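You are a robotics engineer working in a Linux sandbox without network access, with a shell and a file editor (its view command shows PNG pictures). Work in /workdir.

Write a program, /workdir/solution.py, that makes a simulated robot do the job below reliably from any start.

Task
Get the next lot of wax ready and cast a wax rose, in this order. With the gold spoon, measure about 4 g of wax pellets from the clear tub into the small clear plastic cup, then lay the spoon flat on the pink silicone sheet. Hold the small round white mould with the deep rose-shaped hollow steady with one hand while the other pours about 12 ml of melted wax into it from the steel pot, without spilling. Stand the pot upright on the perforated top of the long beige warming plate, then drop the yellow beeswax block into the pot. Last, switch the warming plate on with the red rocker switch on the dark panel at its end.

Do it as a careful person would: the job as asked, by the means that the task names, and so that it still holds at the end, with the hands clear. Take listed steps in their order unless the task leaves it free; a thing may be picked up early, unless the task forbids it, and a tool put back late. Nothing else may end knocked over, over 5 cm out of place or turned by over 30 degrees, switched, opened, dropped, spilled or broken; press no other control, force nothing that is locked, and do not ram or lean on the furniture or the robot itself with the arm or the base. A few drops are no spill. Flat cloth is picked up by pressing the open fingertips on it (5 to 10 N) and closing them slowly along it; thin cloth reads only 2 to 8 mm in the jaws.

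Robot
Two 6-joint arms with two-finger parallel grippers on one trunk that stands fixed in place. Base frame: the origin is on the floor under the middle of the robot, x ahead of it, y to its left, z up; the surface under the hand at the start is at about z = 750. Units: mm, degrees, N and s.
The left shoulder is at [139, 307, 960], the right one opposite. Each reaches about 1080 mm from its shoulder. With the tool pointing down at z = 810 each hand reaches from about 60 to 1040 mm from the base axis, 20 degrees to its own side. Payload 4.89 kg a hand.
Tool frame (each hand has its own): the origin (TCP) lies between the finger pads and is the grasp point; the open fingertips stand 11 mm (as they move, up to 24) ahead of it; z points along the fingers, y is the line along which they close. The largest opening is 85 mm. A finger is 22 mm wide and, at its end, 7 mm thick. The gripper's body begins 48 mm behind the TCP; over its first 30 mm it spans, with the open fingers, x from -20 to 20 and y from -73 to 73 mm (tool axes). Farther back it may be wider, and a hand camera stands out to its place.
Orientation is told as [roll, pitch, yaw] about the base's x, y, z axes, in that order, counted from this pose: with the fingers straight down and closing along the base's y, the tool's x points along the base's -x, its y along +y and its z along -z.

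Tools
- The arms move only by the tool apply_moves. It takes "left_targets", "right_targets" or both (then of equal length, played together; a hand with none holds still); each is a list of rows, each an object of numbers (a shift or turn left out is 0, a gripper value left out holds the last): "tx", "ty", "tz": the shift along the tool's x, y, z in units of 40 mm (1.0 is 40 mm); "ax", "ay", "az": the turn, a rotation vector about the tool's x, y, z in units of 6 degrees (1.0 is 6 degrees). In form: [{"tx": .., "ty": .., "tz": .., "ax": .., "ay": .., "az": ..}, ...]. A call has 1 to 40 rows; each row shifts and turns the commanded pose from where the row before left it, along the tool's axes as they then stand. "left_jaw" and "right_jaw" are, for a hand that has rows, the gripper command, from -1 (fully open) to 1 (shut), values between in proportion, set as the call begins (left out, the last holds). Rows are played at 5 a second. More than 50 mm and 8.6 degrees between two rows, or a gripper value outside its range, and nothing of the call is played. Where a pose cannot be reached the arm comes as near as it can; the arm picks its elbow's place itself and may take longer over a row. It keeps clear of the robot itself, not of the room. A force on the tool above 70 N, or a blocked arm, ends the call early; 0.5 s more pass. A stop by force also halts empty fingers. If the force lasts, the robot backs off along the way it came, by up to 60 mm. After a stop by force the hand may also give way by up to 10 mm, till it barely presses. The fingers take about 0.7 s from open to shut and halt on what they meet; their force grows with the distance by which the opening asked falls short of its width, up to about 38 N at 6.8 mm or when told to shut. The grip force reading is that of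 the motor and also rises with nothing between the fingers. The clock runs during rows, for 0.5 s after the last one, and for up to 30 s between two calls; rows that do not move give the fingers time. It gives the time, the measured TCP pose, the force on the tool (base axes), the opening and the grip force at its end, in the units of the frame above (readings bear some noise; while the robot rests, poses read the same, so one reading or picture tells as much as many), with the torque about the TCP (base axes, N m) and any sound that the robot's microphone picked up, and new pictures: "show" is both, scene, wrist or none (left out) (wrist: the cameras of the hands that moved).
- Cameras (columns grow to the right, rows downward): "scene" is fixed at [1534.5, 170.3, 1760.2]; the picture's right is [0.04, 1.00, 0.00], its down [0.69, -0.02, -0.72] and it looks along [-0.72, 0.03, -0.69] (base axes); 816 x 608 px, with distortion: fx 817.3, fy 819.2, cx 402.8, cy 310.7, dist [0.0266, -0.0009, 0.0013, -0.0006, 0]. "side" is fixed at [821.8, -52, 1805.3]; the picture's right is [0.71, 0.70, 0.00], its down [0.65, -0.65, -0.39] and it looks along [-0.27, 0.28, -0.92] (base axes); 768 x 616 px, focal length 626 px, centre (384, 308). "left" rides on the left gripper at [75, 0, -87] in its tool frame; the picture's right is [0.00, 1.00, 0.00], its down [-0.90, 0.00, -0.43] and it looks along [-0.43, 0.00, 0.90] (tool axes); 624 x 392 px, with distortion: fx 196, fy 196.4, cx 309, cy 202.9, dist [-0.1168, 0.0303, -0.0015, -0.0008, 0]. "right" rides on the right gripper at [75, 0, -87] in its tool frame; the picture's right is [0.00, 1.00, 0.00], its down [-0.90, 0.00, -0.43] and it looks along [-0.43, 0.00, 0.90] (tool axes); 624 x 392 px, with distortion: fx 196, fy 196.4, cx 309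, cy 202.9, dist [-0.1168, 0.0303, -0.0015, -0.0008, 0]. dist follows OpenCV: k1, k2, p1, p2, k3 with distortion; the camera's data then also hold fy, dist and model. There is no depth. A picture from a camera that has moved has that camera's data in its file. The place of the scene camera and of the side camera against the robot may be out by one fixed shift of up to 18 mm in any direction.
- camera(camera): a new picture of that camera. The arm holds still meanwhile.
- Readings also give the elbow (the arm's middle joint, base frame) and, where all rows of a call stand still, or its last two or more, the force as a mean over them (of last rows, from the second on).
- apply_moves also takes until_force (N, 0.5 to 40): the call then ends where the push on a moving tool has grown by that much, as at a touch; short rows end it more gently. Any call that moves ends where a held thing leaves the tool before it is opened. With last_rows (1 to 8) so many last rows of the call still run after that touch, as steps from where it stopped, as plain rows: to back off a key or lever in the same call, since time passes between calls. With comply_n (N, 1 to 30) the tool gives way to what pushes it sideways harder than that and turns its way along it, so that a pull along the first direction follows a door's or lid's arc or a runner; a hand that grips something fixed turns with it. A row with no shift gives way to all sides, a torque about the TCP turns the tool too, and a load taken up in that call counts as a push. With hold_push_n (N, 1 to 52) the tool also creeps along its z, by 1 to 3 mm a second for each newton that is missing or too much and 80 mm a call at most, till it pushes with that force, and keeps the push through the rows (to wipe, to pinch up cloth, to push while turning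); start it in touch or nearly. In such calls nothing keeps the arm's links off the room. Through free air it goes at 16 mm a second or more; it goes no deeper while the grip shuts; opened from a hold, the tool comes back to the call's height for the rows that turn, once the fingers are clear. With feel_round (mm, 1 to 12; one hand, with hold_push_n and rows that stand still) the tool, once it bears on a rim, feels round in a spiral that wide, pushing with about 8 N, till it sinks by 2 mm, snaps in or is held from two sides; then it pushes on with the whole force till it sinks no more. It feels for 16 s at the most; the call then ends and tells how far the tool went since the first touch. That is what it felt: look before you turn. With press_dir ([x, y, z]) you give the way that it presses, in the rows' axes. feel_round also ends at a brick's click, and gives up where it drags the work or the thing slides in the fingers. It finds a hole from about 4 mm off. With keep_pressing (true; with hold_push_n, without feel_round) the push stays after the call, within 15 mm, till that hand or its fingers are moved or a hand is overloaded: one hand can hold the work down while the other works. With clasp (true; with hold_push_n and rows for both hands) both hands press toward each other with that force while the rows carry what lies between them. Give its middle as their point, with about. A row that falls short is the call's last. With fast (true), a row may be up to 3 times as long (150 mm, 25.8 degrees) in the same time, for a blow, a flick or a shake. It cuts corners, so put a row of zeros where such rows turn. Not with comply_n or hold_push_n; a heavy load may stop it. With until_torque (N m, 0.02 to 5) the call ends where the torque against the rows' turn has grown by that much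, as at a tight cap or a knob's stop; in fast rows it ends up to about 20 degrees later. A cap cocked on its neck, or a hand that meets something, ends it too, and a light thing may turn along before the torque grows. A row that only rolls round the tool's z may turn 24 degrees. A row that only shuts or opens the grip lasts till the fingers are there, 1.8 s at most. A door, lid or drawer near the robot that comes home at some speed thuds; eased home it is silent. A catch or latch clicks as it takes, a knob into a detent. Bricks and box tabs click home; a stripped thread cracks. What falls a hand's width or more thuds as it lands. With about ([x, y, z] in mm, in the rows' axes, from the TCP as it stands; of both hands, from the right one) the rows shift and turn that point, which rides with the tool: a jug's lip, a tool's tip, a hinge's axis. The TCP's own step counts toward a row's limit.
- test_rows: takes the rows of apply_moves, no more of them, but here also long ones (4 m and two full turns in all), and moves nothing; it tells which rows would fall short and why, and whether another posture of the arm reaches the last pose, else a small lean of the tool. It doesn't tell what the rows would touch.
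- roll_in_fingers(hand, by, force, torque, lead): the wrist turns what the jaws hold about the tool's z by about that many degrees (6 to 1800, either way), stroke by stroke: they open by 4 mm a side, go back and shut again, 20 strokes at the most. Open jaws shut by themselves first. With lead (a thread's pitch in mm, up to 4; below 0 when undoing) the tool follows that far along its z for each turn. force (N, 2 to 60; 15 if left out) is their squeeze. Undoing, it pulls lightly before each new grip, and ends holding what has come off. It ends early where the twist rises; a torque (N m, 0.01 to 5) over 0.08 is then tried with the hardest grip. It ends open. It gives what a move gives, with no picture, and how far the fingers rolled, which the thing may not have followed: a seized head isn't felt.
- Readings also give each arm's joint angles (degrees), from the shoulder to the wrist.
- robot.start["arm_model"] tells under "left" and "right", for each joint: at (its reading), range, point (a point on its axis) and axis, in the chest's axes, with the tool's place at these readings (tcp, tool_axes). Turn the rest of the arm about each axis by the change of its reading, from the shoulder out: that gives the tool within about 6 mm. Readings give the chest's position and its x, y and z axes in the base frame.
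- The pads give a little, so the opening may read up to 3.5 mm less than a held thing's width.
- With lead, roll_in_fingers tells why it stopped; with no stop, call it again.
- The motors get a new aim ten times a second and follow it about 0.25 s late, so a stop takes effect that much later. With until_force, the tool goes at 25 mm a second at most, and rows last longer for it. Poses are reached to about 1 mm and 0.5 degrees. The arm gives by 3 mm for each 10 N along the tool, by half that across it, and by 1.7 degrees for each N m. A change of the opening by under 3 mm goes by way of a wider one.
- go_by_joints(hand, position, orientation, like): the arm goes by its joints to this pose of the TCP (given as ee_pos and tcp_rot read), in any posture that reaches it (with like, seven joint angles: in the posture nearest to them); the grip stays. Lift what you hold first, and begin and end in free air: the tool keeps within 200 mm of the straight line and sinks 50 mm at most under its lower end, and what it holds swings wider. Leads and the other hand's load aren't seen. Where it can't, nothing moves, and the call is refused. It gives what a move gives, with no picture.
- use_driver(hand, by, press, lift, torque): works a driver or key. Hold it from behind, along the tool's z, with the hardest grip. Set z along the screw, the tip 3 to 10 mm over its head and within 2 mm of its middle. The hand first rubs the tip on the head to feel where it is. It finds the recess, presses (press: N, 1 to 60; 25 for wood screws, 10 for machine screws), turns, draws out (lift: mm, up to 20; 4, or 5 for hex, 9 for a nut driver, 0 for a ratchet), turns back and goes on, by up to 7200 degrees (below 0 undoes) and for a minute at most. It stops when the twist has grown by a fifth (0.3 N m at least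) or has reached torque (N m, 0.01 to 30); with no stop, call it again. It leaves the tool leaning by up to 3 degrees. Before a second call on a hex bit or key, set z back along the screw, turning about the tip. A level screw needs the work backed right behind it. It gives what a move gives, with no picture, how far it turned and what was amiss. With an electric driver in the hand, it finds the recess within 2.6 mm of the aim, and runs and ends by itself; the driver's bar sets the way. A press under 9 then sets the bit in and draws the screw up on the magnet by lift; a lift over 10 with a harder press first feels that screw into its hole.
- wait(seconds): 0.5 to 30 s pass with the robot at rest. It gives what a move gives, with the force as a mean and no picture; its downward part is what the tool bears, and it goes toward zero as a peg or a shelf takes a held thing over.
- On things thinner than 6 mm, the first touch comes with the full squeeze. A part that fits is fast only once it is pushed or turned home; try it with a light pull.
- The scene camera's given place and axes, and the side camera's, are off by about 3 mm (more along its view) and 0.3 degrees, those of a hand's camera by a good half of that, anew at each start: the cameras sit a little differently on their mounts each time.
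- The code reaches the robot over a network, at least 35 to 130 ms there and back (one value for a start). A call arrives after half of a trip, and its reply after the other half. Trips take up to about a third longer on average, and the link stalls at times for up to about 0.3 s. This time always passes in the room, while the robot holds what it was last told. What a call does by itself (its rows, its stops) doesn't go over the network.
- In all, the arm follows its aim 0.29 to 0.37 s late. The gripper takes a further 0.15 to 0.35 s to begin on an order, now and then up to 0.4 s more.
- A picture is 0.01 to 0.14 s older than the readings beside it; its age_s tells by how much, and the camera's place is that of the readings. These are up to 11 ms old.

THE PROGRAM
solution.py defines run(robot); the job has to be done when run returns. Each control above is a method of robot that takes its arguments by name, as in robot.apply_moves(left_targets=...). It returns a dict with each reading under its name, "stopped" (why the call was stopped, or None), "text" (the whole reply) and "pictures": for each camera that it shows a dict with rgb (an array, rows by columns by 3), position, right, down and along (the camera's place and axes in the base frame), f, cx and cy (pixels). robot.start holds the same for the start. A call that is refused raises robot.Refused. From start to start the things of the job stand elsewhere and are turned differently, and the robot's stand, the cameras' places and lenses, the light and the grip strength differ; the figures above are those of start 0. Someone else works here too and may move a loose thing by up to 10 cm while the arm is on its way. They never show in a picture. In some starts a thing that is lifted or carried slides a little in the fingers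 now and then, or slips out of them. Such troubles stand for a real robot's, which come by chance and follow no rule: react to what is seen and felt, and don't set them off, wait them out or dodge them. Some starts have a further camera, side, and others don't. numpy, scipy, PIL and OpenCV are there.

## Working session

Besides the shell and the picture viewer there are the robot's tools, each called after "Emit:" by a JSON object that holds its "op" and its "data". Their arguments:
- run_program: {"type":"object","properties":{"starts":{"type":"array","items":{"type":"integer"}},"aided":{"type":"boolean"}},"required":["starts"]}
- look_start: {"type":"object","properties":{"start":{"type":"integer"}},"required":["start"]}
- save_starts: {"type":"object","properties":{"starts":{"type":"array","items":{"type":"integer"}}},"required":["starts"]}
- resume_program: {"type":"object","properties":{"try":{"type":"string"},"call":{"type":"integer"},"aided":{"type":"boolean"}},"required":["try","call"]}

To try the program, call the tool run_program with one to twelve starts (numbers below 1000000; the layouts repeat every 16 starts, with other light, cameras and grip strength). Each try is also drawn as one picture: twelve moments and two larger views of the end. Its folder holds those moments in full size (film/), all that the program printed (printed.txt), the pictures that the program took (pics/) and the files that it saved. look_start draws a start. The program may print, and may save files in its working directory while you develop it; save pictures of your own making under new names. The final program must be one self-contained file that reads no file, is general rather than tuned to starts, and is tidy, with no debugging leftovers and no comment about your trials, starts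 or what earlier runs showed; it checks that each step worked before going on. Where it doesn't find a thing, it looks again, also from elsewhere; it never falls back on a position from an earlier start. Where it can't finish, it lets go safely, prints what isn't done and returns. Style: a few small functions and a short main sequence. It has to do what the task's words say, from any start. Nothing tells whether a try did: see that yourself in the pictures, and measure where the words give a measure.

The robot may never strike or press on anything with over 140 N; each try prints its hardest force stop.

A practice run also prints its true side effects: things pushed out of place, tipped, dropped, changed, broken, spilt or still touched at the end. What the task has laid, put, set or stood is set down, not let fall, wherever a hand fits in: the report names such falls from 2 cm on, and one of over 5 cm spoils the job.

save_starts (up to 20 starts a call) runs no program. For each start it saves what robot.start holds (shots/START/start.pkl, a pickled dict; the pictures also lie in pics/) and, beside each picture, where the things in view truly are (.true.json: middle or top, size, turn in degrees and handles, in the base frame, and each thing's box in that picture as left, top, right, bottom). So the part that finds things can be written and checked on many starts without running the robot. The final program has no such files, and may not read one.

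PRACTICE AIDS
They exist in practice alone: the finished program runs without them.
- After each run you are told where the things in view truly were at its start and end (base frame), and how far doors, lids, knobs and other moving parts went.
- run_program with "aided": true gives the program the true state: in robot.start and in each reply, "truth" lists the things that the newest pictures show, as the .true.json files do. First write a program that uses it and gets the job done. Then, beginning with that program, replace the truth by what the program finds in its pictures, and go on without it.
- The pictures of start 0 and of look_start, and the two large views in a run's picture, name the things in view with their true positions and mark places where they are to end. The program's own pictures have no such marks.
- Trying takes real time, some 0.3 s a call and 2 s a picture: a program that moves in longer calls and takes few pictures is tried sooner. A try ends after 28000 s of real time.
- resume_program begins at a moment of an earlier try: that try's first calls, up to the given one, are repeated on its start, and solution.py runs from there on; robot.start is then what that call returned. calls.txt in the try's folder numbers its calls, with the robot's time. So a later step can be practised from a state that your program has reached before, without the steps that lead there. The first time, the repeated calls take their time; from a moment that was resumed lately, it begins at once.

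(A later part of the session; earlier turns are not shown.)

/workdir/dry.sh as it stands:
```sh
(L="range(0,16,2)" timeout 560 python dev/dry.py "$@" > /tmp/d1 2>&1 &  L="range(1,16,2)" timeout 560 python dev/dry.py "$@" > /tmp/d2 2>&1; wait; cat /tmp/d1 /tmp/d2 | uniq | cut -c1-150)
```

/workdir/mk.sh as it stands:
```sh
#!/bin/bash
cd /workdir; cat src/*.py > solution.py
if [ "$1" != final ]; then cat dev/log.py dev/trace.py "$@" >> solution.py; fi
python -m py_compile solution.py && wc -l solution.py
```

View /workdir/runs/036_start245/film.png

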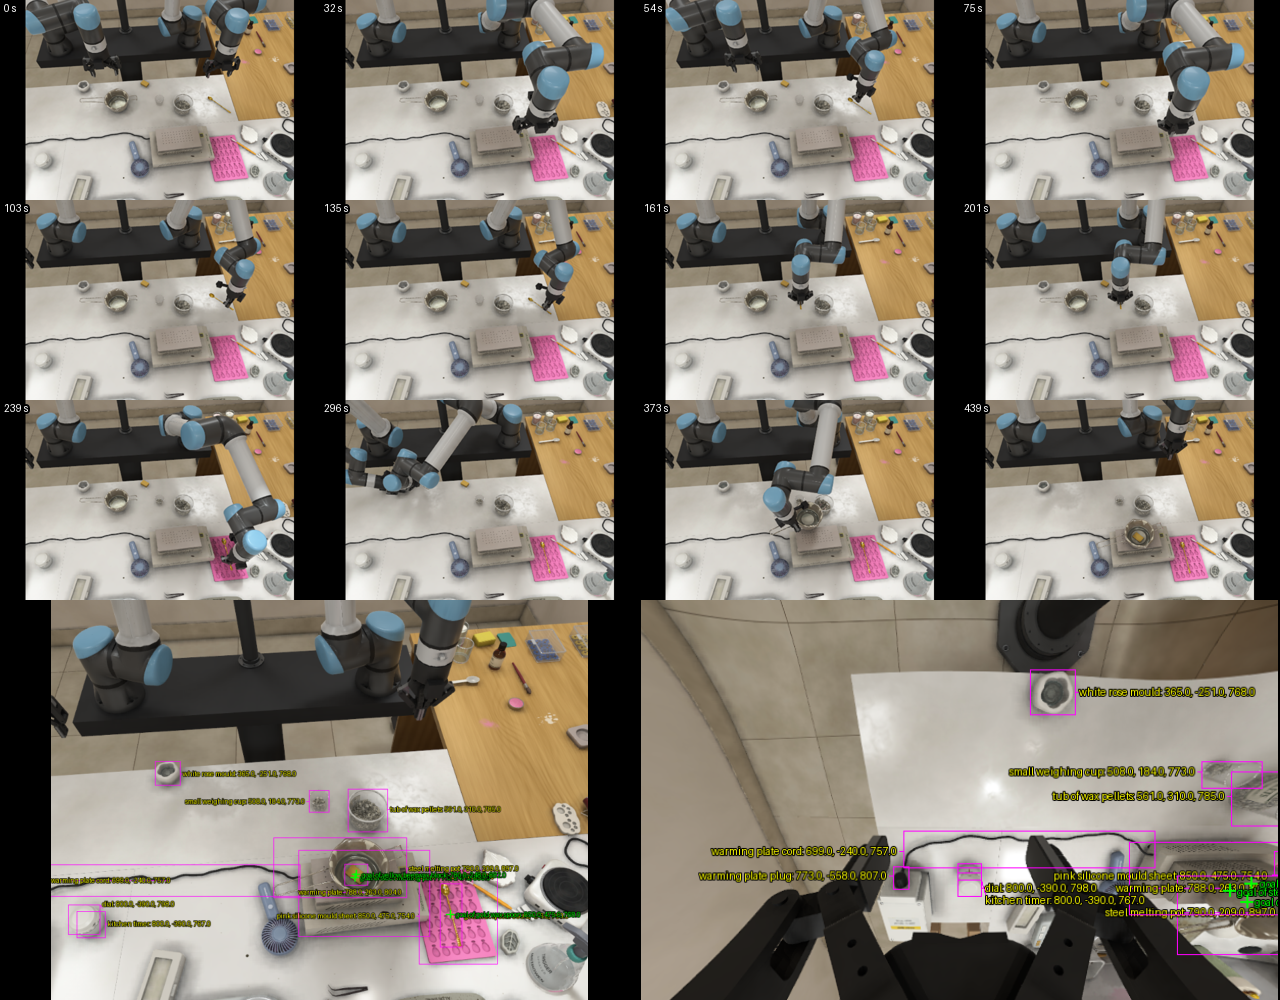

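```bash
cd /workdir; ./mk.sh; bash dry.sh; ./mk.sh final; cp solution.py dev/solution_037.py; grep -n -i -E "note\(|PROXY|truth|open\(|start ?[0-9]|debug|trial" solution.py; python -m pyflakes solution.py 2>&1 | head
```

```text
1255 solution.py
4.1 g of pellets are in the cup
12.0 ml of wax are in the mould
0 None t 315 cpu 7.2 spare 9 room 30 survey ['right', 40, 1, (np.int64(85), 62), 33, 22]
4.1 g of pellets are in the cup
12.0 ml of wax are in the mould
2 None t 298 cpu 7.5 spare 10 room 22 drop_block/take_block/pick ['left', 350, -1, (np.int64(290), 62), 43, 24]
4.1 g of pellets are in the cup
12.0 ml of wax are in the mould
4 None t 342 cpu 7.5 spare 12 room 30 survey ['left', 190, 1, (np.int64(250), 62), 25, 24]
4.1 g of pellets are in the cup
12.0 ml of wax are in the mould
6 None t 344 cpu 8.2 spare 10 room 19 stand_pot ['right', 20, 1, (np.int64(65), 62), 63, 21]
4.1 g of pellets are in the cup
12.0 ml of wax are in the mould
8 None t 322 cpu 10.0 spare 6 room 13 stand_pot ['right', 20, 1, (np.int64(65), 62), 67, 23]
4.1 g of pellets are in the cup
12.0 ml of wax are in the mould
10 None t 315 cpu 8.0 spare 13 room 21 stand_pot ['right', 20, 1, (np.int64(65), 62), 29, 20]
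4.1 g of pellets are in the cup
12.0 ml of wax are in the mould
12 None t 301 cpu 6.5 spare 16 room 30 survey ['right', 20, 1, (np.int64(65), 62), 41, 23]
4.1 g of pellets are in the cup
12.0 ml of wax are in the mould
14 None t 328 cpu 6.5 spare 8 room 16 stand_pot ['right', 20, 1, (np.int64(80), 62), 32, 5]
4.1 g of pellets are in the cup
12.0 ml of wax are in the mould
1 None t 321 cpu 5.6 spare 11 room 30 survey ['right', 110, -1, (np.int64(65), 62), 16, 9]
4.1 g of pellets are in the cup
12.0 ml of wax are in the mould
3 None t 326 cpu 7.6 spare 13 room 30 switch_on/approach ['left', 190, 1, (np.int64(250), 62), 32, 26]
4.1 g of pellets are in the cup
12.0 ml of wax are in the mould
5 None t 292 cpu 11.1 spare 16 room 19 stand_pot ['left', 320, -1, (np.int64(275), 62), 32, 23]
4.1 g of pellets are in the cup
12.0 ml of wax are in the mould
7 None t 350 cpu 10.8 spare 7 room 27 stand_pot ['left', 190, 1, (np.int64(250), 62), 29, 14]
4.1 g of pellets are in the cup
12.0 ml of wax are in the mould
9 None t 316 cpu 9.7 spare 7 room 30 switch_on/approach ['left', 190, 1, (np.int64(250), 62), 26, 11]
4.1 g of pellets are in the cup
12.0 ml of wax are in the mould
11 None t 315 cpu 10.4 spare 10 room 28 stand_pot ['left', 190, 1, (np.int64(250), 62), 43, 20]
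4.1 g of pellets are in the cup
12.0 ml of wax are in the mould
13 None t 323 cpu 6.0 spare 14 room 30 survey ['right', 0, 1, (np.int64(45), 62), 34, 23]
4.1 g of pellets are in the cup
12.0 ml of wax are in the mould
15 None t 293 cpu 5.8 spare 16 room 30 survey ['right', 0, 1, (np.int64(45), 62), 35, 23]
1179 solution.py
python3.13: No module named pyflakes
```

Emit:
{"op": "run_program", "data": {"starts": [248,249,250,251,252,253,254,255,256,257,258,259]}}

```text
start 248: the program ran to its end; ended at 428 s after 125 calls; force stops 0; side effects: none; picture: runs/037_start248/film.png
truly, at the start (base frame, mm): gold wax spoon middle [456.0, 447.0, 753.0], turned 164.0 degrees; tub of wax pellets middle [668.0, 461.0, 785.0], turned -10.0 degrees; small weighing cup middle [500.0, 334.0, 773.0], turned -112.0 degrees; pink silicone mould sheet middle [899.0, 475.0, 754.0], turned -89.0 degrees; steel melting pot middle [550.0, -90.0, 788.0], turned -90.0 degrees; white rose mould middle [582.0, -318.0, 768.0], turned 9.0 degrees; warming plate top top [826.0, 248.0, 859.0], turned -90.0 degrees; yellow beeswax block middle [602.0, 217.0, 758.0], turned -84.0 degrees; white wax petal middle [791.0, 621.0, 771.0], turned -73.0 degrees
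truly, at the end (base frame, mm): gold wax spoon middle [897.0, 475.0, 761.0], turned 167.0 degrees; tub of wax pellets middle [667.0, 460.0, 785.0], turned -9.0 degrees; small weighing cup middle [500.0, 334.0, 773.0], turned -111.0 degrees; pink silicone mould sheet middle [899.0, 475.0, 754.0], turned -89.0 degrees; steel melting pot middle [813.0, 208.0, 897.0], turned -127.0 degrees; white rose mould middle [582.0, -318.0, 768.0], turned 9.0 degrees; warming plate top top [826.0, 248.0, 859.0], turned -90.0 degrees; yellow beeswax block middle [839.0, 240.0, 871.0], turned -83.0 degrees; red warming plate switch middle [887.0, 412.0, 781.0], turned to 10.0 degrees (shut -10.0, open 10.0); warming plate minus key middle [777.0, 407.0, 781.0], slid to -0.0 (shut 0.0, open 2.0); warming plate plus key middle [802.0, 408.0, 781.0], slid to -0.0 (shut 0.0, open 2.0)
truly, parts that move: dial turns from 0 (shut) to 355 (open) degrees: 0 at the start, 0 to 0 on the way, 0 at the end; microscope carriage slides from 0 (shut) to 85 (open) mm: 0.1 at the start, 0.1 to 0.1 on the way, 0.1 at the end; sprung tweezer leaf turns from 0 (shut) to 6 (open) degrees: -0 at the start, -0 to -0 on the way, -0 at the end; fan rotor turns from 0 (shut) to 360 (open) degrees: 0 at the start, 0 to 0 on the way, 0 at the end; red warming plate switch turns from -10 (shut) to 10 (open) degrees: -10 at the start, -10 to 10 on the way, 10 at the end; warming plate minus key slides from 0 (shut) to 2 (open) mm: -0 at the start, -0 to -0 on the way, -0 at the end; warming plate plus key slides from 0 (shut) to 2 (open) mm: -0 at the start, -0 to -0 on the way, -0 at the end; hot plate knob turns from 0 (shut) to 240 (open) degrees: 0 at the start, 0 to 0 on the way, 0 at the end
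4.3 g of pellets are in the cup
12.0 ml of wax are in the mould

start 249: the program ran to its end; ended at 397 s after 114 calls; force stops 0; side effects: none; picture: runs/037_start249/film.png
truly, at the start (base frame, mm): gold wax spoon middle [657.0, 249.0, 753.0], turned -50.0 degrees; tub of wax pellets middle [634.0, 517.0, 785.0], turned -137.0 degrees; small weighing cup middle [652.0, 121.0, 773.0], turned -27.0 degrees; pink silicone mould sheet middle [900.0, 475.0, 754.0], turned -89.0 degrees; steel melting pot middle [601.0, -236.0, 788.0], turned 111.0 degrees; white rose mould middle [407.0, -284.0, 768.0], turned -177.0 degrees; warming plate top top [827.0, 247.0, 859.0], turned -90.0 degrees; yellow beeswax block middle [438.0, 245.0, 758.0], turned -101.0 degrees; red warming plate switch middle [887.0, 412.0, 781.0], turned to -10.0 degrees (shut -10.0, open 10.0)
truly, at the end (base frame, mm): gold wax spoon middle [901.0, 477.0, 761.0], turned 165.0 degrees; tub of wax pellets middle [634.0, 520.0, 785.0], turned -139.0 degrees; small weighing cup middle [652.0, 121.0, 773.0], turned -27.0 degrees; pink silicone mould sheet middle [900.0, 475.0, 754.0], turned -89.0 degrees; steel melting pot middle [791.0, 230.0, 897.0], turned -165.0 degrees; white rose mould middle [407.0, -284.0, 768.0], turned -177.0 degrees; warming plate top top [827.0, 247.0, 859.0], turned -90.0 degrees; yellow beeswax block middle [831.0, 237.0, 871.0], turned -106.0 degrees; red warming plate switch middle [887.0, 412.0, 781.0], turned to 10.0 degrees (shut -10.0, open 10.0); warming plate minus key middle [777.0, 407.0, 781.0], slid to -0.0 (shut 0.0, open 2.0); warming plate plus key middle [802.0, 408.0, 781.0], slid to -0.0 (shut 0.0, open 2.0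)
truly, parts that move: red warming plate switch turns from -10 (shut) to 10 (open) degrees: -10 at the start, -10 to 10 on the way, 10 at the end; dial turns from 0 (shut) to 355 (open) degrees: 0 at the start, 0 to 0 on the way, 0 at the end; warming plate minus key slides from 0 (shut) to 2 (open) mm: -0 at the start, -0 to -0 on the way, -0 at the end; warming plate plus key slides from 0 (shut) to 2 (open) mm: -0 at the start, -0 to -0 on the way, -0 at the end; ring clamp screw turns from 0 (shut) to 360 (open) degrees: 0 at the start, 0 to 0 on the way, 0 at the end; microscope carriage slides from 0 (shut) to 85 (open) mm: 0.1 at the start, 0.1 to 0.1 on the way, 0.1 at the end; fan button slides from 0 (shut) to 2 (open) mm: -0 at the start, -0 to -0 on the way, -0 at the end; fan rotor turns from 0 (shut) to 360 (open) degrees: 0 at the start, 0 to 0 on the way, 0 at the end
3.8 g of pellets are in the cup
11.3 ml of wax are in the mould

start 250: the program ran to its end; ended at 406 s after 124 calls; force stops 0; side effects: none; picture: runs/037_start250/film.png
truly, at the start (base frame, mm): gold wax spoon middle [490.0, 263.0, 753.0], turned 144.0 degrees; tub of wax pellets middle [467.0, 514.0, 785.0], turned 170.0 degrees; small weighing cup middle [598.0, 424.0, 773.0], turned 154.0 degrees; pink silicone mould sheet middle [800.0, 475.0, 754.0], turned -89.0 degrees; steel melting pot middle [519.0, 25.0, 788.0], turned 94.0 degrees; white rose mould middle [434.0, -336.0, 768.0], turned -44.0 degrees; warming plate top top [727.0, 247.0, 859.0], turned -90.0 degrees; yellow beeswax block middle [326.0, -108.0, 758.0], turned 62.0 degrees; red warming plate switch middle [787.0, 412.0, 781.0], turned to -10.0 degrees (shut -10.0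, open 10.0); white wax petal middle [691.0, 621.0, 771.0], turned -73.0 degrees; white petal veiner middle [691.0, 621.0, 760.0], turned -73.0 degrees
truly, at the end (base frame, mm): gold wax spoon middle [803.0, 476.0, 761.0], turned 1.0 degrees; tub of wax pellets middle [470.0, 514.0, 785.0], turned 169.0 degrees; small weighing cup middle [598.0, 424.0, 773.0], turned 154.0 degrees; pink silicone mould sheet middle [800.0, 475.0, 754.0], turned -89.0 degrees; steel melting pot middle [732.0, 207.0, 897.0], turned -97.0 degrees; white rose mould middle [433.0, -336.0, 768.0], turned -44.0 degrees; warming plate top top [727.0, 247.0, 859.0], turned -90.0 degrees; yellow beeswax block middle [738.0, 251.0, 871.0], turned 69.0 degrees; red warming plate switch middle [787.0, 412.0, 781.0], turned to 10.0 degrees (shut -10.0, open 10.0); warming plate minus key middle [677.0, 407.0, 781.0], slid to -0.0 (shut 0.0, open 2.0); warming plate plus key middle [702.0, 408.0, 781.0], slid to -0.0 (shut 0.0, open 2.0); warming plate plug middle [723.0, -558.0, 807.0], turned -90.0 degrees; dial middle [750.0, -390.0, 798.0], turned to 0.0 degrees (shut 0.0, open 355.0); warming plate cord middle [649.0, -240.0, 757.0]; warming plate middle [738.0, 263.0, 804.0], turned -88.0 degrees; kitchen timer middle [750.0, -390.0, 767.0], turned -90.0 degrees
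truly, parts that move: red warming plate switch turns from -10 (shut) to 10 (open) degrees: -10 at the start, -10 to 10 on the way, 10 at the end; fan button slides from 0 (shut) to 2 (open) mm: -0 at the start, -0 to -0 on the way, -0 at the end; fan rotor turns from 0 (shut) to 360 (open) degrees: 0 at the start, 0 to 0 on the way, 0 at the end; dial turns from 0 (shut) to 355 (open) degrees: 0 at the start, 0 to 0 on the way, 0 at the end; ring clamp screw turns from 0 (shut) to 360 (open) degrees: 0 at the start, 0 to 0 on the way, 0 at the end; microscope carriage slides from 0 (shut) to 85 (open) mm: 0.1 at the start, 0.1 to 0.1 on the way, 0.1 at the end; sprung tweezer leaf turns from 0 (shut) to 6 (open) degrees: -0 at the start, -0 to -0 on the way, -0 at the end; hot plate knob turns from 0 (shut) to 240 (open) degrees: 0 at the start, 0 to 0 on the way, 0 at the end
3.9 g of pellets are in the cup
12.0 ml of wax are in the mould

start 251: the program ran to its end; ended at 428 s after 130 calls; force stops 0; side effects: none; picture: runs/037_start251/film.png
truly, at the start (base frame, mm): gold wax spoon middle [498.0, 595.0, 753.0], turned 143.0 degrees; tub of wax pellets middle [580.0, 327.0, 785.0], turned 172.0 degrees; small weighing cup middle [577.0, 156.0, 773.0], turned 168.0 degrees; pink silicone mould sheet middle [850.0, 525.0, 754.0], turned -89.0 degrees; steel melting pot middle [449.0, -9.0, 788.0], turned 163.0 degrees; white rose mould middle [458.0, -205.0, 768.0], turned -73.0 degrees; warming plate top top [777.0, 297.0, 859.0], turned -90.0 degrees; yellow beeswax block middle [496.0, 215.0, 758.0], turned 56.0 degrees; red warming plate switch middle [837.0, 462.0, 781.0], turned to -10.0 degrees (shut -10.0, open 10.0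); fan button middle [804.0, 91.0, 779.0], slid to -0.0 (shut 0.0, open 2.0); warming plate cord middle [699.0, -190.0, 757.0]; blue hand fan middle [825.0, 97.0, 768.0], turned -74.0 degrees
truly, at the end (base frame, mm): gold wax spoon middle [849.0, 527.0, 760.0], turned 2.0 degrees; tub of wax pellets middle [578.0, 328.0, 785.0], turned 174.0 degrees; small weighing cup middle [577.0, 156.0, 773.0], turned 168.0 degrees; pink silicone mould sheet middle [850.0, 525.0, 754.0], turned -89.0 degrees; steel melting pot middle [751.0, 265.0, 897.0], turned -122.0 degrees; white rose mould middle [458.0, -206.0, 768.0], turned -73.0 degrees; warming plate top top [777.0, 297.0, 859.0], turned -90.0 degrees; yellow beeswax block middle [773.0, 300.0, 871.0], turned 59.0 degrees; red warming plate switch middle [837.0, 462.0, 781.0], turned to 10.0 degrees (shut -10.0, open 10.0); warming plate minus key middle [727.0, 457.0, 781.0], slid to -0.0 (shut 0.0, open 2.0); warming plate plug middle [773.0, -508.0, 807.0], turned -90.0 degrees; warming plate plus key middle [752.0, 458.0, 781.0], slid to -0.0 (shut 0.0, open 2.0); warming plate middle [788.0, 313.0, 804.0], turned -88.0 degrees; dial middle [800.0, -340.0, 798.0], turned to 0.0 degrees (shut 0.0, open 355.0)
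truly, parts that move: red warming plate switch turns from -10 (shut) to 10 (open) degrees: -10 at the start, -10 to 10 on the way, 10 at the end; fan button slides from 0 (shut) to 2 (open) mm: -0 at the start, -0 to -0 on the way, -0 at the end; dial turns from 0 (shut) to 355 (open) degrees: 0 at the start, 0 to 0 on the way, 0 at the end; ring clamp screw turns from 0 (shut) to 360 (open) degrees: 0 at the start, 0 to 0 on the way, 0 at the end; microscope carriage slides from 0 (shut) to 85 (open) mm: 0.1 at the start, 0.1 to 0.1 on the way, 0.1 at the end; sprung tweezer leaf turns from 0 (shut) to 6 (open) degrees: -0 at the start, -0 to -0 on the way, -0 at the end; fan rotor turns from 0 (shut) to 360 (open) degrees: 0 at the start, 0 to 0 on the way, 0 at the end; hot plate knob turns from 0 (shut) to 240 (open) degrees: 0 at the start, 0 to 0 on the way, 0 at the end
4.4 g of pellets are in the cup
11.6 ml of wax are in the mould

start 252: the program ran to its end; ended at 387 s after 114 calls; force stops 0; side effects: none; picture: runs/037_start252/film.png
truly, at the start (base frame, mm): gold wax spoon middle [444.0, 347.0, 753.0], turned -67.0 degrees; tub of wax pellets middle [524.0, 500.0, 785.0], turned 176.0 degrees; small weighing cup middle [607.0, 274.0, 773.0], turned 130.0 degrees; pink silicone mould sheet middle [849.0, 475.0, 754.0], turned -89.0 degrees; steel melting pot middle [495.0, -47.0, 788.0], turned -20.0 degrees; white rose mould middle [474.0, -329.0, 768.0], turned -98.0 degrees; warming plate top top [776.0, 248.0, 859.0], turned -90.0 degrees; yellow beeswax block middle [356.0, 132.0, 758.0], turned 26.0 degrees; red warming plate switch middle [837.0, 412.0, 781.0], turned to -10.0 degrees (shut -10.0, open 10.0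); fan button middle [804.0, 41.0, 779.0], slid to -0.0 (shut 0.0, open 2.0); blue hand fan middle [825.0, 47.0, 768.0], turned -74.0 degrees; warming plate cord middle [699.0, -240.0, 757.0]; fan rotor middle [873.0, 61.0, 768.0], turned to 0.0 degrees (shut 0.0, open 360.0); warming plate middle [788.0, 263.0, 804.0], turned -88.0 degrees
truly, at the end (base frame, mm): gold wax spoon middle [850.0, 475.0, 761.0], turned 0.0 degrees; tub of wax pellets middle [524.0, 501.0, 785.0], turned 176.0 degrees; small weighing cup middle [607.0, 274.0, 773.0], turned 130.0 degrees; pink silicone mould sheet middle [850.0, 476.0, 754.0], turned -89.0 degrees; steel melting pot middle [766.0, 206.0, 897.0], turned -106.0 degrees; white rose mould middle [477.0, -331.0, 768.0], turned -97.0 degrees; warming plate top top [776.0, 248.0, 859.0], turned -90.0 degrees; yellow beeswax block middle [780.0, 244.0, 871.0], turned 31.0 degrees; red warming plate switch middle [837.0, 412.0, 781.0], turned to 10.0 degrees (shut -10.0, open 10.0); warming plate minus key middle [727.0, 407.0, 781.0], slid to -0.0 (shut 0.0, open 2.0); warming plate plus key middle [752.0, 408.0, 781.0], slid to -0.0 (shut 0.0, open 2.0); warming plate plug middle [774.0, -558.0, 807.0], turned -90.0 degrees; dial middle [800.0, -390.0, 798.0], turned to 0.0 degrees (shut 0.0, open 355.0); warming plate cord middle [699.0, -240.0, 757.0]; warming plate middle [788.0, 263.0, 804.0], turned -88.0 degrees
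truly, parts that move: red warming plate switch turns from -10 (shut) to 10 (open) degrees: -10 at the start, -10 to 10 on the way, 10 at the end; fan button slides from 0 (shut) to 2 (open) mm: -0 at the start, -0 to -0 on the way, -0 at the end; fan rotor turns from 0 (shut) to 360 (open) degrees: 0 at the start, 0 to 0 on the way, 0 at the end; dial turns from 0 (shut) to 355 (open) degrees: 0 at the start, 0 to 0 on the way, 0 at the end; ring clamp screw turns from 0 (shut) to 360 (open) degrees: 0 at the start, 0 to 0 on the way, 0 at the end; microscope carriage slides from 0 (shut) to 85 (open) mm: 0.1 at the start, 0.1 to 0.1 on the way, 0.1 at the end; sprung tweezer leaf turns from 0 (shut) to 6 (open) degrees: -0 at the start, -0 to -0 on the way, -0 at the end; warming plate minus key slides from 0 (shut) to 2 (open) mm: -0 at the start, -0 to -0 on the way, -0 at the end
4.1 g of pellets are in the cup
11.6 ml of wax are in the mould

start 253: the program ran to its end; ended at 451 s after 129 calls; force stops 0; side effects: none; picture: runs/037_start253/film.png
truly, at the start (base frame, mm): gold wax spoon middle [447.0, 321.0, 753.0], turned 54.0 degrees; tub of wax pellets middle [525.0, 483.0, 785.0], turned -178.0 degrees; small weighing cup middle [576.0, 141.0, 773.0], turned 76.0 degrees; pink silicone mould sheet middle [849.0, 475.0, 754.0], turned -89.0 degrees; steel melting pot middle [505.0, -79.0, 788.0], turned -19.0 degrees; white rose mould middle [514.0, -343.0, 768.0], turned -66.0 degrees; warming plate top top [776.0, 248.0, 859.0], turned -90.0 degrees; yellow beeswax block middle [459.0, 193.0, 758.0], turned 98.0 degrees; red warming plate switch middle [837.0, 412.0, 781.0], turned to -10.0 degrees (shut -10.0,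 open 10.0); warming plate minus key middle [727.0, 407.0, 781.0], slid to -0.0 (shut 0.0, open 2.0); warming plate plus key middle [752.0, 408.0, 781.0], slid to -0.0 (shut 0.0, open 2.0); white wax petal middle [741.0, 621.0, 771.0], turned -73.0 degrees; white petal veiner middle [741.0, 621.0, 760.0], turned -73.0 degrees; warming plate cord middle [699.0, -240.0, 757.0]; warming plate middle [788.0, 263.0, 804.0], turned -88.0 degrees; orange modelling tool middle [817.0, 589.0, 760.0], turned -132.0 degrees
truly, at the end (base frame, mm): gold wax spoon middle [850.0, 476.0, 761.0], turned 0.0 degrees; tub of wax pellets middle [525.0, 483.0, 785.0], turned -178.0 degrees; small weighing cup middle [576.0, 141.0, 773.0], turned 76.0 degrees; pink silicone mould sheet middle [850.0, 476.0, 754.0], turned -89.0 degrees; steel melting pot middle [767.0, 205.0, 897.0], turned -106.0 degrees; white rose mould middle [515.0, -343.0, 768.0], turned -66.0 degrees; warming plate top top [776.0, 248.0, 859.0], turned -90.0 degrees; yellow beeswax block middle [775.0, 240.0, 871.0], turned 102.0 degrees; red warming plate switch middle [837.0, 412.0, 781.0], turned to 10.0 degrees (shut -10.0, open 10.0); warming plate minus key middle [727.0, 407.0, 781.0], slid to -0.0 (shut 0.0, open 2.0); warming plate plus key middle [752.0, 408.0, 781.0], slid to -0.0 (shut 0.0, open 2.0); warming plate plug middle [774.0, -558.0, 807.0], turned -90.0 degrees; dial middle [800.0, -390.0, 798.0], turned to 0.0 degrees (shut 0.0, open 355.0); warming plate cord middle [699.0, -240.0, 757.0]; warming plate middle [788.0, 263.0, 804.0], turned -88.0 degrees; kitchen timer middle [800.0, -390.0, 767.0], turned -90.0 degrees
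truly, parts that move: red warming plate switch turns from -10 (shut) to 10 (open) degrees: -10 at the start, -10 to 10 on the way, 10 at the end; warming plate minus key slides from 0 (shut) to 2 (open) mm: -0 at the start, -0 to -0 on the way, -0 at the end; warming plate plus key slides from 0 (shut) to 2 (open) mm: -0 at the start, -0 to -0 on the way, -0 at the end; fan button slides from 0 (shut) to 2 (open) mm: -0 at the start, -0 to -0 on the way, -0 at the end; dial turns from 0 (shut) to 355 (open) degrees: 0 at the start, 0 to 0 on the way, 0 at the end; ring clamp screw turns from 0 (shut) to 360 (open) degrees: 0 at the start, 0 to 0 on the way, 0 at the end; microscope carriage slides from 0 (shut) to 85 (open) mm: 0.1 at the start, 0.1 to 0.1 on the way, 0.1 at the end; hot plate knob turns from 0 (shut) to 240 (open) degrees: 0 at the start, 0 to 0 on the way, 0 at the end
3.9 g of pellets are in the cup
11.6 ml of wax are in the mould

start 254: the program ran to its end; ended at 418 s after 122 calls; force stops 0; side effects: none; picture: runs/037_start254/film.png
truly, at the start (base frame, mm): gold wax spoon middle [447.0, 224.0, 753.0], turned 164.0 degrees; tub of wax pellets middle [473.0, 437.0, 785.0], turned -160.0 degrees; small weighing cup middle [652.0, 90.0, 773.0], turned -159.0 degrees; pink silicone mould sheet middle [900.0, 475.0, 754.0], turned -89.0 degrees; steel melting pot middle [479.0, -221.0, 788.0], turned -80.0 degrees; white rose mould middle [673.0, -76.0, 768.0], turned 9.0 degrees; warming plate top top [827.0, 247.0, 859.0], turned -90.0 degrees; yellow beeswax block middle [451.0, 90.0, 758.0], turned 68.0 degrees; red warming plate switch middle [887.0, 412.0, 781.0], turned to -10.0 degrees (shut -10.0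, open 10.0); warming plate cord middle [749.0, -240.0, 757.0]; warming plate middle [838.0, 263.0, 804.0], turned -88.0 degrees
truly, at the end (base frame, mm): gold wax spoon middle [900.0, 477.0, 761.0], turned 166.0 degrees; tub of wax pellets middle [472.0, 440.0, 785.0], turned -162.0 degrees; small weighing cup middle [652.0, 90.0, 773.0], turned -159.0 degrees; pink silicone mould sheet middle [900.0, 475.0, 754.0], turned -89.0 degrees; steel melting pot middle [800.0, 211.0, 897.0], turned -141.0 degrees; white rose mould middle [673.0, -76.0, 768.0], turned 9.0 degrees; warming plate top top [827.0, 247.0, 859.0], turned -90.0 degrees; yellow beeswax block middle [832.0, 238.0, 871.0], turned 69.0 degrees; red warming plate switch middle [887.0, 412.0, 781.0], turned to 10.0 degrees (shut -10.0, open 10.0); warming plate minus key middle [777.0, 407.0, 781.0], slid to -0.0 (shut 0.0, open 2.0); warming plate plus key middle [802.0, 408.0, 781.0], slid to -0.0 (shut 0.0, open 2.0)
truly, parts that move: red warming plate switch turns from -10 (shut) to 10 (open) degrees: -10 at the start, -10 to 10 on the way, 10 at the end; dial turns from 0 (shut) to 355 (open) degrees: 0 at the start, 0 to 0 on the way, 0 at the end; microscope carriage slides from 0 (shut) to 85 (open) mm: 0.1 at the start, 0.1 to 0.1 on the way, 0.1 at the end; sprung tweezer leaf turns from 0 (shut) to 6 (open) degrees: -0 at the start, -0 to -0 on the way, -0 at the end; fan button slides from 0 (shut) to 2 (open) mm: -0 at the start, -0 to -0 on the way, -0 at the end; fan rotor turns from 0 (shut) to 360 (open) degrees: 0 at the start, 0 to 0 on the way, 0 at the end; warming plate plus key slides from 0 (shut) to 2 (open) mm: -0 at the start, -0 to -0 on the way, -0 at the end; warming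 plate minus key slides from 0 (shut) to 2 (open) mm: -0 at the start, -0 to -0 on the way, -0 at the end
4.1 g of pellets are in the cup
12.6 ml of wax are in the mould

start 255: the program ran to its end; ended at 396 s after 122 calls; force stops 0; side effects: none; picture: runs/037_start255/film.png
truly, at the start (base frame, mm): gold wax spoon middle [574.0, 418.0, 753.0], turned -15.0 degrees; tub of wax pellets middle [564.0, 263.0, 785.0], turned 32.0 degrees; small weighing cup middle [565.0, 129.0, 773.0], turned 153.0 degrees; pink silicone mould sheet middle [849.0, 475.0, 754.0], turned -89.0 degrees; steel melting pot middle [450.0, -79.0, 788.0], turned -36.0 degrees; white rose mould middle [521.0, -325.0, 768.0], turned 20.0 degrees; warming plate top top [776.0, 248.0, 859.0], turned -90.0 degrees; yellow beeswax block middle [349.0, 138.0, 758.0], turned 41.0 degrees
truly, at the end (base frame, mm): gold wax spoon middle [850.0, 476.0, 761.0], turned 1.0 degrees; tub of wax pellets middle [564.0, 263.0, 785.0], turned 32.0 degrees; small weighing cup middle [565.0, 129.0, 773.0], turned 153.0 degrees; pink silicone mould sheet middle [850.0, 475.0, 754.0], turned -89.0 degrees; steel melting pot middle [770.0, 208.0, 897.0], turned -109.0 degrees; white rose mould middle [519.0, -324.0, 768.0], turned 19.0 degrees; warming plate top top [776.0, 248.0, 859.0], turned -90.0 degrees; yellow beeswax block middle [783.0, 249.0, 871.0], turned 42.0 degrees; red warming plate switch middle [837.0, 412.0, 781.0], turned to 10.0 degrees (shut -10.0, open 10.0); warming plate minus key middle [727.0, 407.0, 781.0], slid to -0.0 (shut 0.0, open 2.0); warming plate plus key middle [752.0, 408.0, 781.0], slid to -0.0 (shut 0.0, open 2.0); warming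 plate plug middle [774.0, -558.0, 807.0], turned -90.0 degrees; dial middle [800.0, -390.0, 798.0], turned to 0.0 degrees (shut 0.0, open 355.0); warming plate cord middle [699.0, -240.0, 757.0]; warming plate middle [788.0, 263.0, 804.0], turned -88.0 degrees
truly, parts that move: fan button slides from 0 (shut) to 2 (open) mm: -0 at the start, -0 to -0 on the way, -0 at the end; dial turns from 0 (shut) to 355 (open) degrees: 0 at the start, 0 to 0 on the way, 0 at the end; ring clamp screw turns from 0 (shut) to 360 (open) degrees: 0 at the start, 0 to 0 on the way, 0 at the end; microscope carriage slides from 0 (shut) to 85 (open) mm: 0.1 at the start, 0.1 to 0.1 on the way, 0.1 at the end; sprung tweezer leaf turns from 0 (shut) to 6 (open) degrees: -0 at the start, -0 to -0 on the way, -0 at the end; hot plate knob turns from 0 (shut) to 240 (open) degrees: 0 at the start, 0 to 0 on the way, 0 at the end; fan rotor turns from 0 (shut) to 360 (open) degrees: 0 at the start, 0 to 0 on the way, 0 at the end; red warming plate switch turns from -10 (shut) to 10 (open) degrees: -10 at the start, -10 to 10 on the way, 10 at the end
3.7 g of pellets are in the cup
11.3 ml of wax are in the mould

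start 256: the program ran to its end; ended at 403 s after 115 calls; force stops 0; side effects: none; picture: runs/037_start256/film.png
truly, at the start (base frame, mm): gold wax spoon middle [354.0, 311.0, 753.0], turned 86.0 degrees; tub of wax pellets middle [455.0, 546.0, 785.0], turned 37.0 degrees; small weighing cup middle [530.0, 136.0, 773.0], turned -88.0 degrees; pink silicone mould sheet middle [850.0, 475.0, 754.0], turned -89.0 degrees; steel melting pot middle [500.0, -90.0, 788.0], turned -90.0 degrees; white rose mould middle [623.0, -62.0, 768.0], turned 1.0 degrees; warming plate top top [777.0, 247.0, 859.0], turned -90.0 degrees; yellow beeswax block middle [490.0, 302.0, 758.0], turned 68.0 degrees; red warming plate switch middle [837.0, 412.0, 781.0], turned to -10.0 degrees (shut -10.0, open 10.0); warming plate minus key middle [727.0, 407.0, 781.0], slid to -0.0 (shut 0.0, open 2.0); warming plate plus key middle [752.0, 408.0, 781.0], slid to -0.0 (shut 0.0, open 2.0); warming plate cord middle [699.0, -240.0, 757.0]; fan button middle [804.0, 41.0, 779.0], slid to -0.0 (shut 0.0, open 2.0); warming plate middle [788.0, 263.0, 804.0], turned -88.0 degrees; white wax petal middle [741.0, 621.0, 771.0], turned -73.0 degrees; white petal veiner middle [741.0, 621.0, 760.0], turned -73.0 degrees
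truly, at the end (base frame, mm): gold wax spoon middle [847.0, 477.0, 761.0], turned 166.0 degrees; tub of wax pellets middle [455.0, 548.0, 785.0], turned 36.0 degrees; small weighing cup middle [530.0, 136.0, 773.0], turned -88.0 degrees; pink silicone mould sheet middle [850.0, 475.0, 754.0], turned -89.0 degrees; steel melting pot middle [764.0, 209.0, 897.0], turned -128.0 degrees; white rose mould middle [626.0, -63.0, 768.0], turned 3.0 degrees; warming plate top top [777.0, 247.0, 859.0], turned -90.0 degrees; yellow beeswax block middle [790.0, 242.0, 871.0], turned 69.0 degrees; red warming plate switch middle [837.0, 412.0, 781.0], turned to 10.0 degrees (shut -10.0, open 10.0); warming plate minus key middle [727.0, 407.0, 781.0], slid to -0.0 (shut 0.0, open 2.0); warming plate plus key middle [752.0, 408.0, 781.0], slid to -0.0 (shut 0.0, open 2.0); warming plate plug middle [773.0, -558.0, 807.0], turned -90.0 degrees; dial middle [800.0, -390.0, 798.0], turned to 0.0 degrees (shut 0.0, open 355.0); warming plate cord middle [699.0, -240.0, 757.0]; warming plate middle [788.0, 263.0, 804.0], turned -88.0 degrees; kitchen timer middle [800.0, -390.0, 767.0], turned -90.0 degrees
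truly, parts that move: red warming plate switch turns from -10 (shut) to 10 (open) degrees: -10 at the start, -10 to 10 on the way, 10 at the end; warming plate minus key slides from 0 (shut) to 2 (open) mm: -0 at the start, -0 to -0 on the way, -0 at the end; warming plate plus key slides from 0 (shut) to 2 (open) mm: -0 at the start, -0 to -0 on the way, -0 at the end; fan button slides from 0 (shut) to 2 (open) mm: -0 at the start, -0 to -0 on the way, -0 at the end; dial turns from 0 (shut) to 355 (open) degrees: 0 at the start, 0 to 0 on the way, 0 at the end; ring clamp screw turns from 0 (shut) to 360 (open) degrees: 0 at the start, 0 to 0 on the way, 0 at the end; microscope carriage slides from 0 (shut) to 85 (open) mm: 0.1 at the start, 0.1 to 0.1 on the way, 0.1 at the end; sprung tweezer leaf turns from 0 (shut) to 6 (open) degrees: -0 at the start, -0 to -0 on the way, -0 at the end
3.7 g of pellets are in the cup
11.6 ml of wax are in the mould

start 257: the program ran to its end; ended at 402 s after 116 calls; force stops 0; side effects: none; picture: runs/037_start257/film.png
truly, at the start (base frame, mm): gold wax spoon middle [407.0, 460.0, 753.0], turned 149.0 degrees; tub of wax pellets middle [585.0, 543.0, 785.0], turned 124.0 degrees; small weighing cup middle [380.0, 225.0, 773.0], turned 115.0 degrees; pink silicone mould sheet middle [850.0, 475.0, 754.0], turned -89.0 degrees; steel melting pot middle [470.0, -83.0, 788.0], turned -90.0 degrees; white rose mould middle [627.0, -298.0, 768.0], turned -108.0 degrees; warming plate top top [777.0, 247.0, 859.0], turned -90.0 degrees; yellow beeswax block middle [489.0, 193.0, 758.0], turned 85.0 degrees; red warming plate switch middle [837.0, 412.0, 781.0], turned to -10.0 degrees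 (shut -10.0, open 10.0); warming plate cord middle [699.0, -240.0, 757.0]; fan button middle [804.0, 41.0, 779.0], slid to -0.0 (shut 0.0, open 2.0); blue hand fan middle [825.0, 47.0, 768.0], turned -74.0 degrees; white wax petal middle [741.0, 621.0, 771.0], turned -73.0 degrees; warming plate middle [788.0, 263.0, 804.0], turned -88.0 degrees
truly, at the end (base frame, mm): gold wax spoon middle [848.0, 476.0, 761.0], turned 2.0 degrees; tub of wax pellets middle [585.0, 550.0, 785.0], turned 125.0 degrees; small weighing cup middle [380.0, 225.0, 773.0], turned 115.0 degrees; pink silicone mould sheet middle [850.0, 475.0, 754.0], turned -89.0 degrees; steel melting pot middle [751.0, 219.0, 897.0], turned -115.0 degrees; white rose mould middle [625.0, -298.0, 768.0], turned -109.0 degrees; warming plate top top [777.0, 247.0, 859.0], turned -90.0 degrees; yellow beeswax block middle [768.0, 257.0, 871.0], turned 80.0 degrees; red warming plate switch middle [837.0, 412.0, 781.0], turned to 10.0 degrees (shut -10.0, open 10.0); warming plate minus key middle [727.0, 407.0, 781.0], slid to -0.0 (shut 0.0, open 2.0); warming plate plus key middle [752.0, 408.0, 781.0], slid to -0.0 (shut 0.0, open 2.0); warming plate plug middle [773.0, -558.0, 807.0], turned -90.0 degrees; dial middle [800.0, -390.0, 798.0], turned to 0.0 degrees (shut 0.0, open 355.0); warming plate cord middle [699.0, -240.0, 757.0]; warming plate middle [788.0, 263.0, 804.0], turned -88.0 degrees; kitchen timer middle [800.0, -390.0, 767.0], turned -90.0 degrees
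truly, parts that move: red warming plate switch turns from -10 (shut) to 10 (open) degrees: -10 at the start, -10 to 10 on the way, 10 at the end; fan button slides from 0 (shut) to 2 (open) mm: -0 at the start, -0 to -0 on the way, -0 at the end; dial turns from 0 (shut) to 355 (open) degrees: 0 at the start, 0 to 0 on the way, 0 at the end; microscope carriage slides from 0 (shut) to 85 (open) mm: 0.1 at the start, 0.1 to 0.1 on the way, 0.1 at the end; sprung tweezer leaf turns from 0 (shut) to 6 (open) degrees: -0 at the start, -0 to -0 on the way, -0 at the end; hot plate knob turns from 0 (shut) to 240 (open) degrees: 0 at the start, 0 to 0 on the way, 0 at the end; fan rotor turns from 0 (shut) to 360 (open) degrees: 0 at the start, 0 to 0 on the way, 0 at the end; warming plate minus key slides from 0 (shut) to 2 (open) mm: -0 at the start, -0 to -0 on the way, -0 at the end
3.8 g of pellets are in the cup
12.6 ml of wax are in the mould

start 258: the program ran to its end; ended at 413 s after 124 calls; force stops 0; side effects: none; picture: runs/037_start258/film.png
truly, at the start (base frame, mm): gold wax spoon middle [467.0, 523.0, 753.0], turned 16.0 degrees; tub of wax pellets middle [468.0, 388.0, 785.0], turned -161.0 degrees; small weighing cup middle [353.0, 162.0, 773.0], turned 35.0 degrees; pink silicone mould sheet middle [799.0, 475.0, 754.0], turned -89.0 degrees; steel melting pot middle [379.0, -126.0, 788.0], turned 98.0 degrees; white rose mould middle [579.0, -167.0, 768.0], turned -179.0 degrees; warming plate top top [726.0, 248.0, 859.0], turned -90.0 degrees; yellow beeswax block middle [308.0, 317.0, 758.0], turned 10.0 degrees; warming plate cord middle [649.0, -240.0, 757.0]; fan button middle [754.0, 41.0, 779.0], slid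 to -0.0 (shut 0.0, open 2.0); blue hand fan middle [775.0, 47.0, 768.0], turned -74.0 degrees
truly, at the end (base frame, mm): gold wax spoon middle [800.0, 475.0, 761.0], turned 0.0 degrees; tub of wax pellets middle [473.0, 394.0, 785.0], turned -161.0 degrees; small weighing cup middle [353.0, 162.0, 773.0], turned 35.0 degrees; pink silicone mould sheet middle [799.0, 475.0, 754.0], turned -89.0 degrees; steel melting pot middle [685.0, 245.0, 897.0], turned -158.0 degrees; white rose mould middle [580.0, -166.0, 768.0], turned -180.0 degrees; warming plate top top [726.0, 248.0, 859.0], turned -90.0 degrees; yellow beeswax block middle [730.0, 260.0, 871.0], turned 6.0 degrees; red warming plate switch middle [787.0, 412.0, 781.0], turned to 10.0 degrees (shut -10.0, open 10.0); warming plate minus key middle [677.0, 407.0, 781.0], slid to -0.0 (shut 0.0, open 2.0); warming plate plus key middle [702.0, 408.0, 781.0], slid to -0.0 (shut 0.0, open 2.0); warming plate plug middle [724.0, -558.0, 807.0], turned -90.0 degrees; dial middle [750.0, -390.0, 798.0], turned to 0.0 degrees (shut 0.0, open 355.0); warming plate cord middle [649.0, -240.0, 757.0]; warming plate middle [738.0, 263.0, 804.0], turned -88.0 degrees; kitchen timer middle [750.0, -390.0, 767.0], turned -90.0 degrees
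truly, parts that move: fan button slides from 0 (shut) to 2 (open) mm: -0 at the start, -0 to -0 on the way, -0 at the end; fan rotor turns from 0 (shut) to 360 (open) degrees: 0 at the start, 0 to 0 on the way, 0 at the end; dial turns from 0 (shut) to 355 (open) degrees: 0 at the start, 0 to 0 on the way, 0 at the end; hot plate knob turns from 0 (shut) to 240 (open) degrees: 0 at the start, 0 to 0 on the way, 0 at the end; ring clamp screw turns from 0 (shut) to 360 (open) degrees: 0 at the start, 0 to 0 on the way, 0 at the end; microscope carriage slides from 0 (shut) to 85 (open) mm: 0.1 at the start, 0.1 to 0.1 on the way, 0.1 at the end; sprung tweezer leaf turns from 0 (shut) to 6 (open) degrees: -0 at the start, -0 to -0 on the way, -0 at the end; right focus knob turns from 0 (shut) to 720 (open) degrees: 1 at the start, 1 to 1 on the way, 1 at the end
4.3 g of pellets are in the cup
11.6 ml of wax are in the mould

start 259: the program ran to its end; ended at 394 s after 114 calls; force stops 0; side effects: none; picture: runs/037_start259/film.png
truly, at the start (base frame, mm): gold wax spoon middle [386.0, 268.0, 753.0], turned 47.0 degrees; tub of wax pellets middle [433.0, 557.0, 785.0], turned -58.0 degrees; small weighing cup middle [585.0, 162.0, 773.0], turned 107.0 degrees; pink silicone mould sheet middle [849.0, 525.0, 754.0], turned -89.0 degrees; steel melting pot middle [553.0, -52.0, 788.0], turned -96.0 degrees; white rose mould middle [450.0, -280.0, 768.0], turned -143.0 degrees; warming plate top top [776.0, 298.0, 859.0], turned -90.0 degrees; yellow beeswax block middle [379.0, 80.0, 758.0], turned -103.0 degrees; warming plate middle [788.0, 313.0, 804.0], turned -88.0 degrees; warming plate cord middle [699.0, -190.0, 757.0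]; white wax petal middle [741.0, 671.0, 771.0], turned -73.0 degrees; white petal veiner middle [741.0, 671.0, 760.0], turned -73.0 degrees
truly, at the end (base frame, mm): gold wax spoon middle [849.0, 525.0, 761.0], turned 0.0 degrees; tub of wax pellets middle [429.0, 558.0, 785.0], turned -58.0 degrees; small weighing cup middle [585.0, 162.0, 773.0], turned 107.0 degrees; pink silicone mould sheet middle [849.0, 525.0, 754.0], turned -89.0 degrees; steel melting pot middle [748.0, 265.0, 897.0], turned -159.0 degrees; white rose mould middle [450.0, -280.0, 768.0], turned -144.0 degrees; warming plate top top [776.0, 298.0, 859.0], turned -90.0 degrees; yellow beeswax block middle [784.0, 279.0, 871.0], turned -115.0 degrees; red warming plate switch middle [837.0, 462.0, 781.0], turned to 10.0 degrees (shut -10.0, open 10.0); warming plate minus key middle [727.0, 457.0, 781.0], slid to -0.0 (shut 0.0, open 2.0); warming plate plug middle [774.0, -508.0, 807.0], turned -90.0 degrees; warming plate plus key middle [752.0, 458.0, 781.0], slid to -0.0 (shut 0.0, open 2.0); warming plate middle [788.0, 313.0, 804.0], turned -88.0 degrees; dial middle [800.0, -340.0, 798.0], turned to 0.0 degrees (shut 0.0, open 355.0)
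truly, parts that move: fan button slides from 0 (shut) to 2 (open) mm: -0 at the start, -0 to -0 on the way, -0 at the end; dial turns from 0 (shut) to 355 (open) degrees: 0 at the start, 0 to 0 on the way, 0 at the end; ring clamp screw turns from 0 (shut) to 360 (open) degrees: 0 at the start, 0 to 0 on the way, 0 at the end; microscope carriage slides from 0 (shut) to 85 (open) mm: 0.1 at the start, 0.1 to 0.1 on the way, 0.1 at the end; sprung tweezer leaf turns from 0 (shut) to 6 (open) degrees: -0 at the start, -0 to -0 on the way, -0 at the end; fan rotor turns from 0 (shut) to 360 (open) degrees: 0 at the start, 0 to 0 on the way, 0 at the end; warming plate minus key slides from 0 (shut) to 2 (open) mm: -0 at the start, -0 to -0 on the way, -0 at the end; hot plate knob turns from 0 (shut) to 240 (open) degrees: 0 at the start, 0 to 0 on the way, 0 at the end
measure_pellets: the spoon slipped out of the left hand
3.9 g of pellets are in the cup
11.3 ml of wax are in the mould
```

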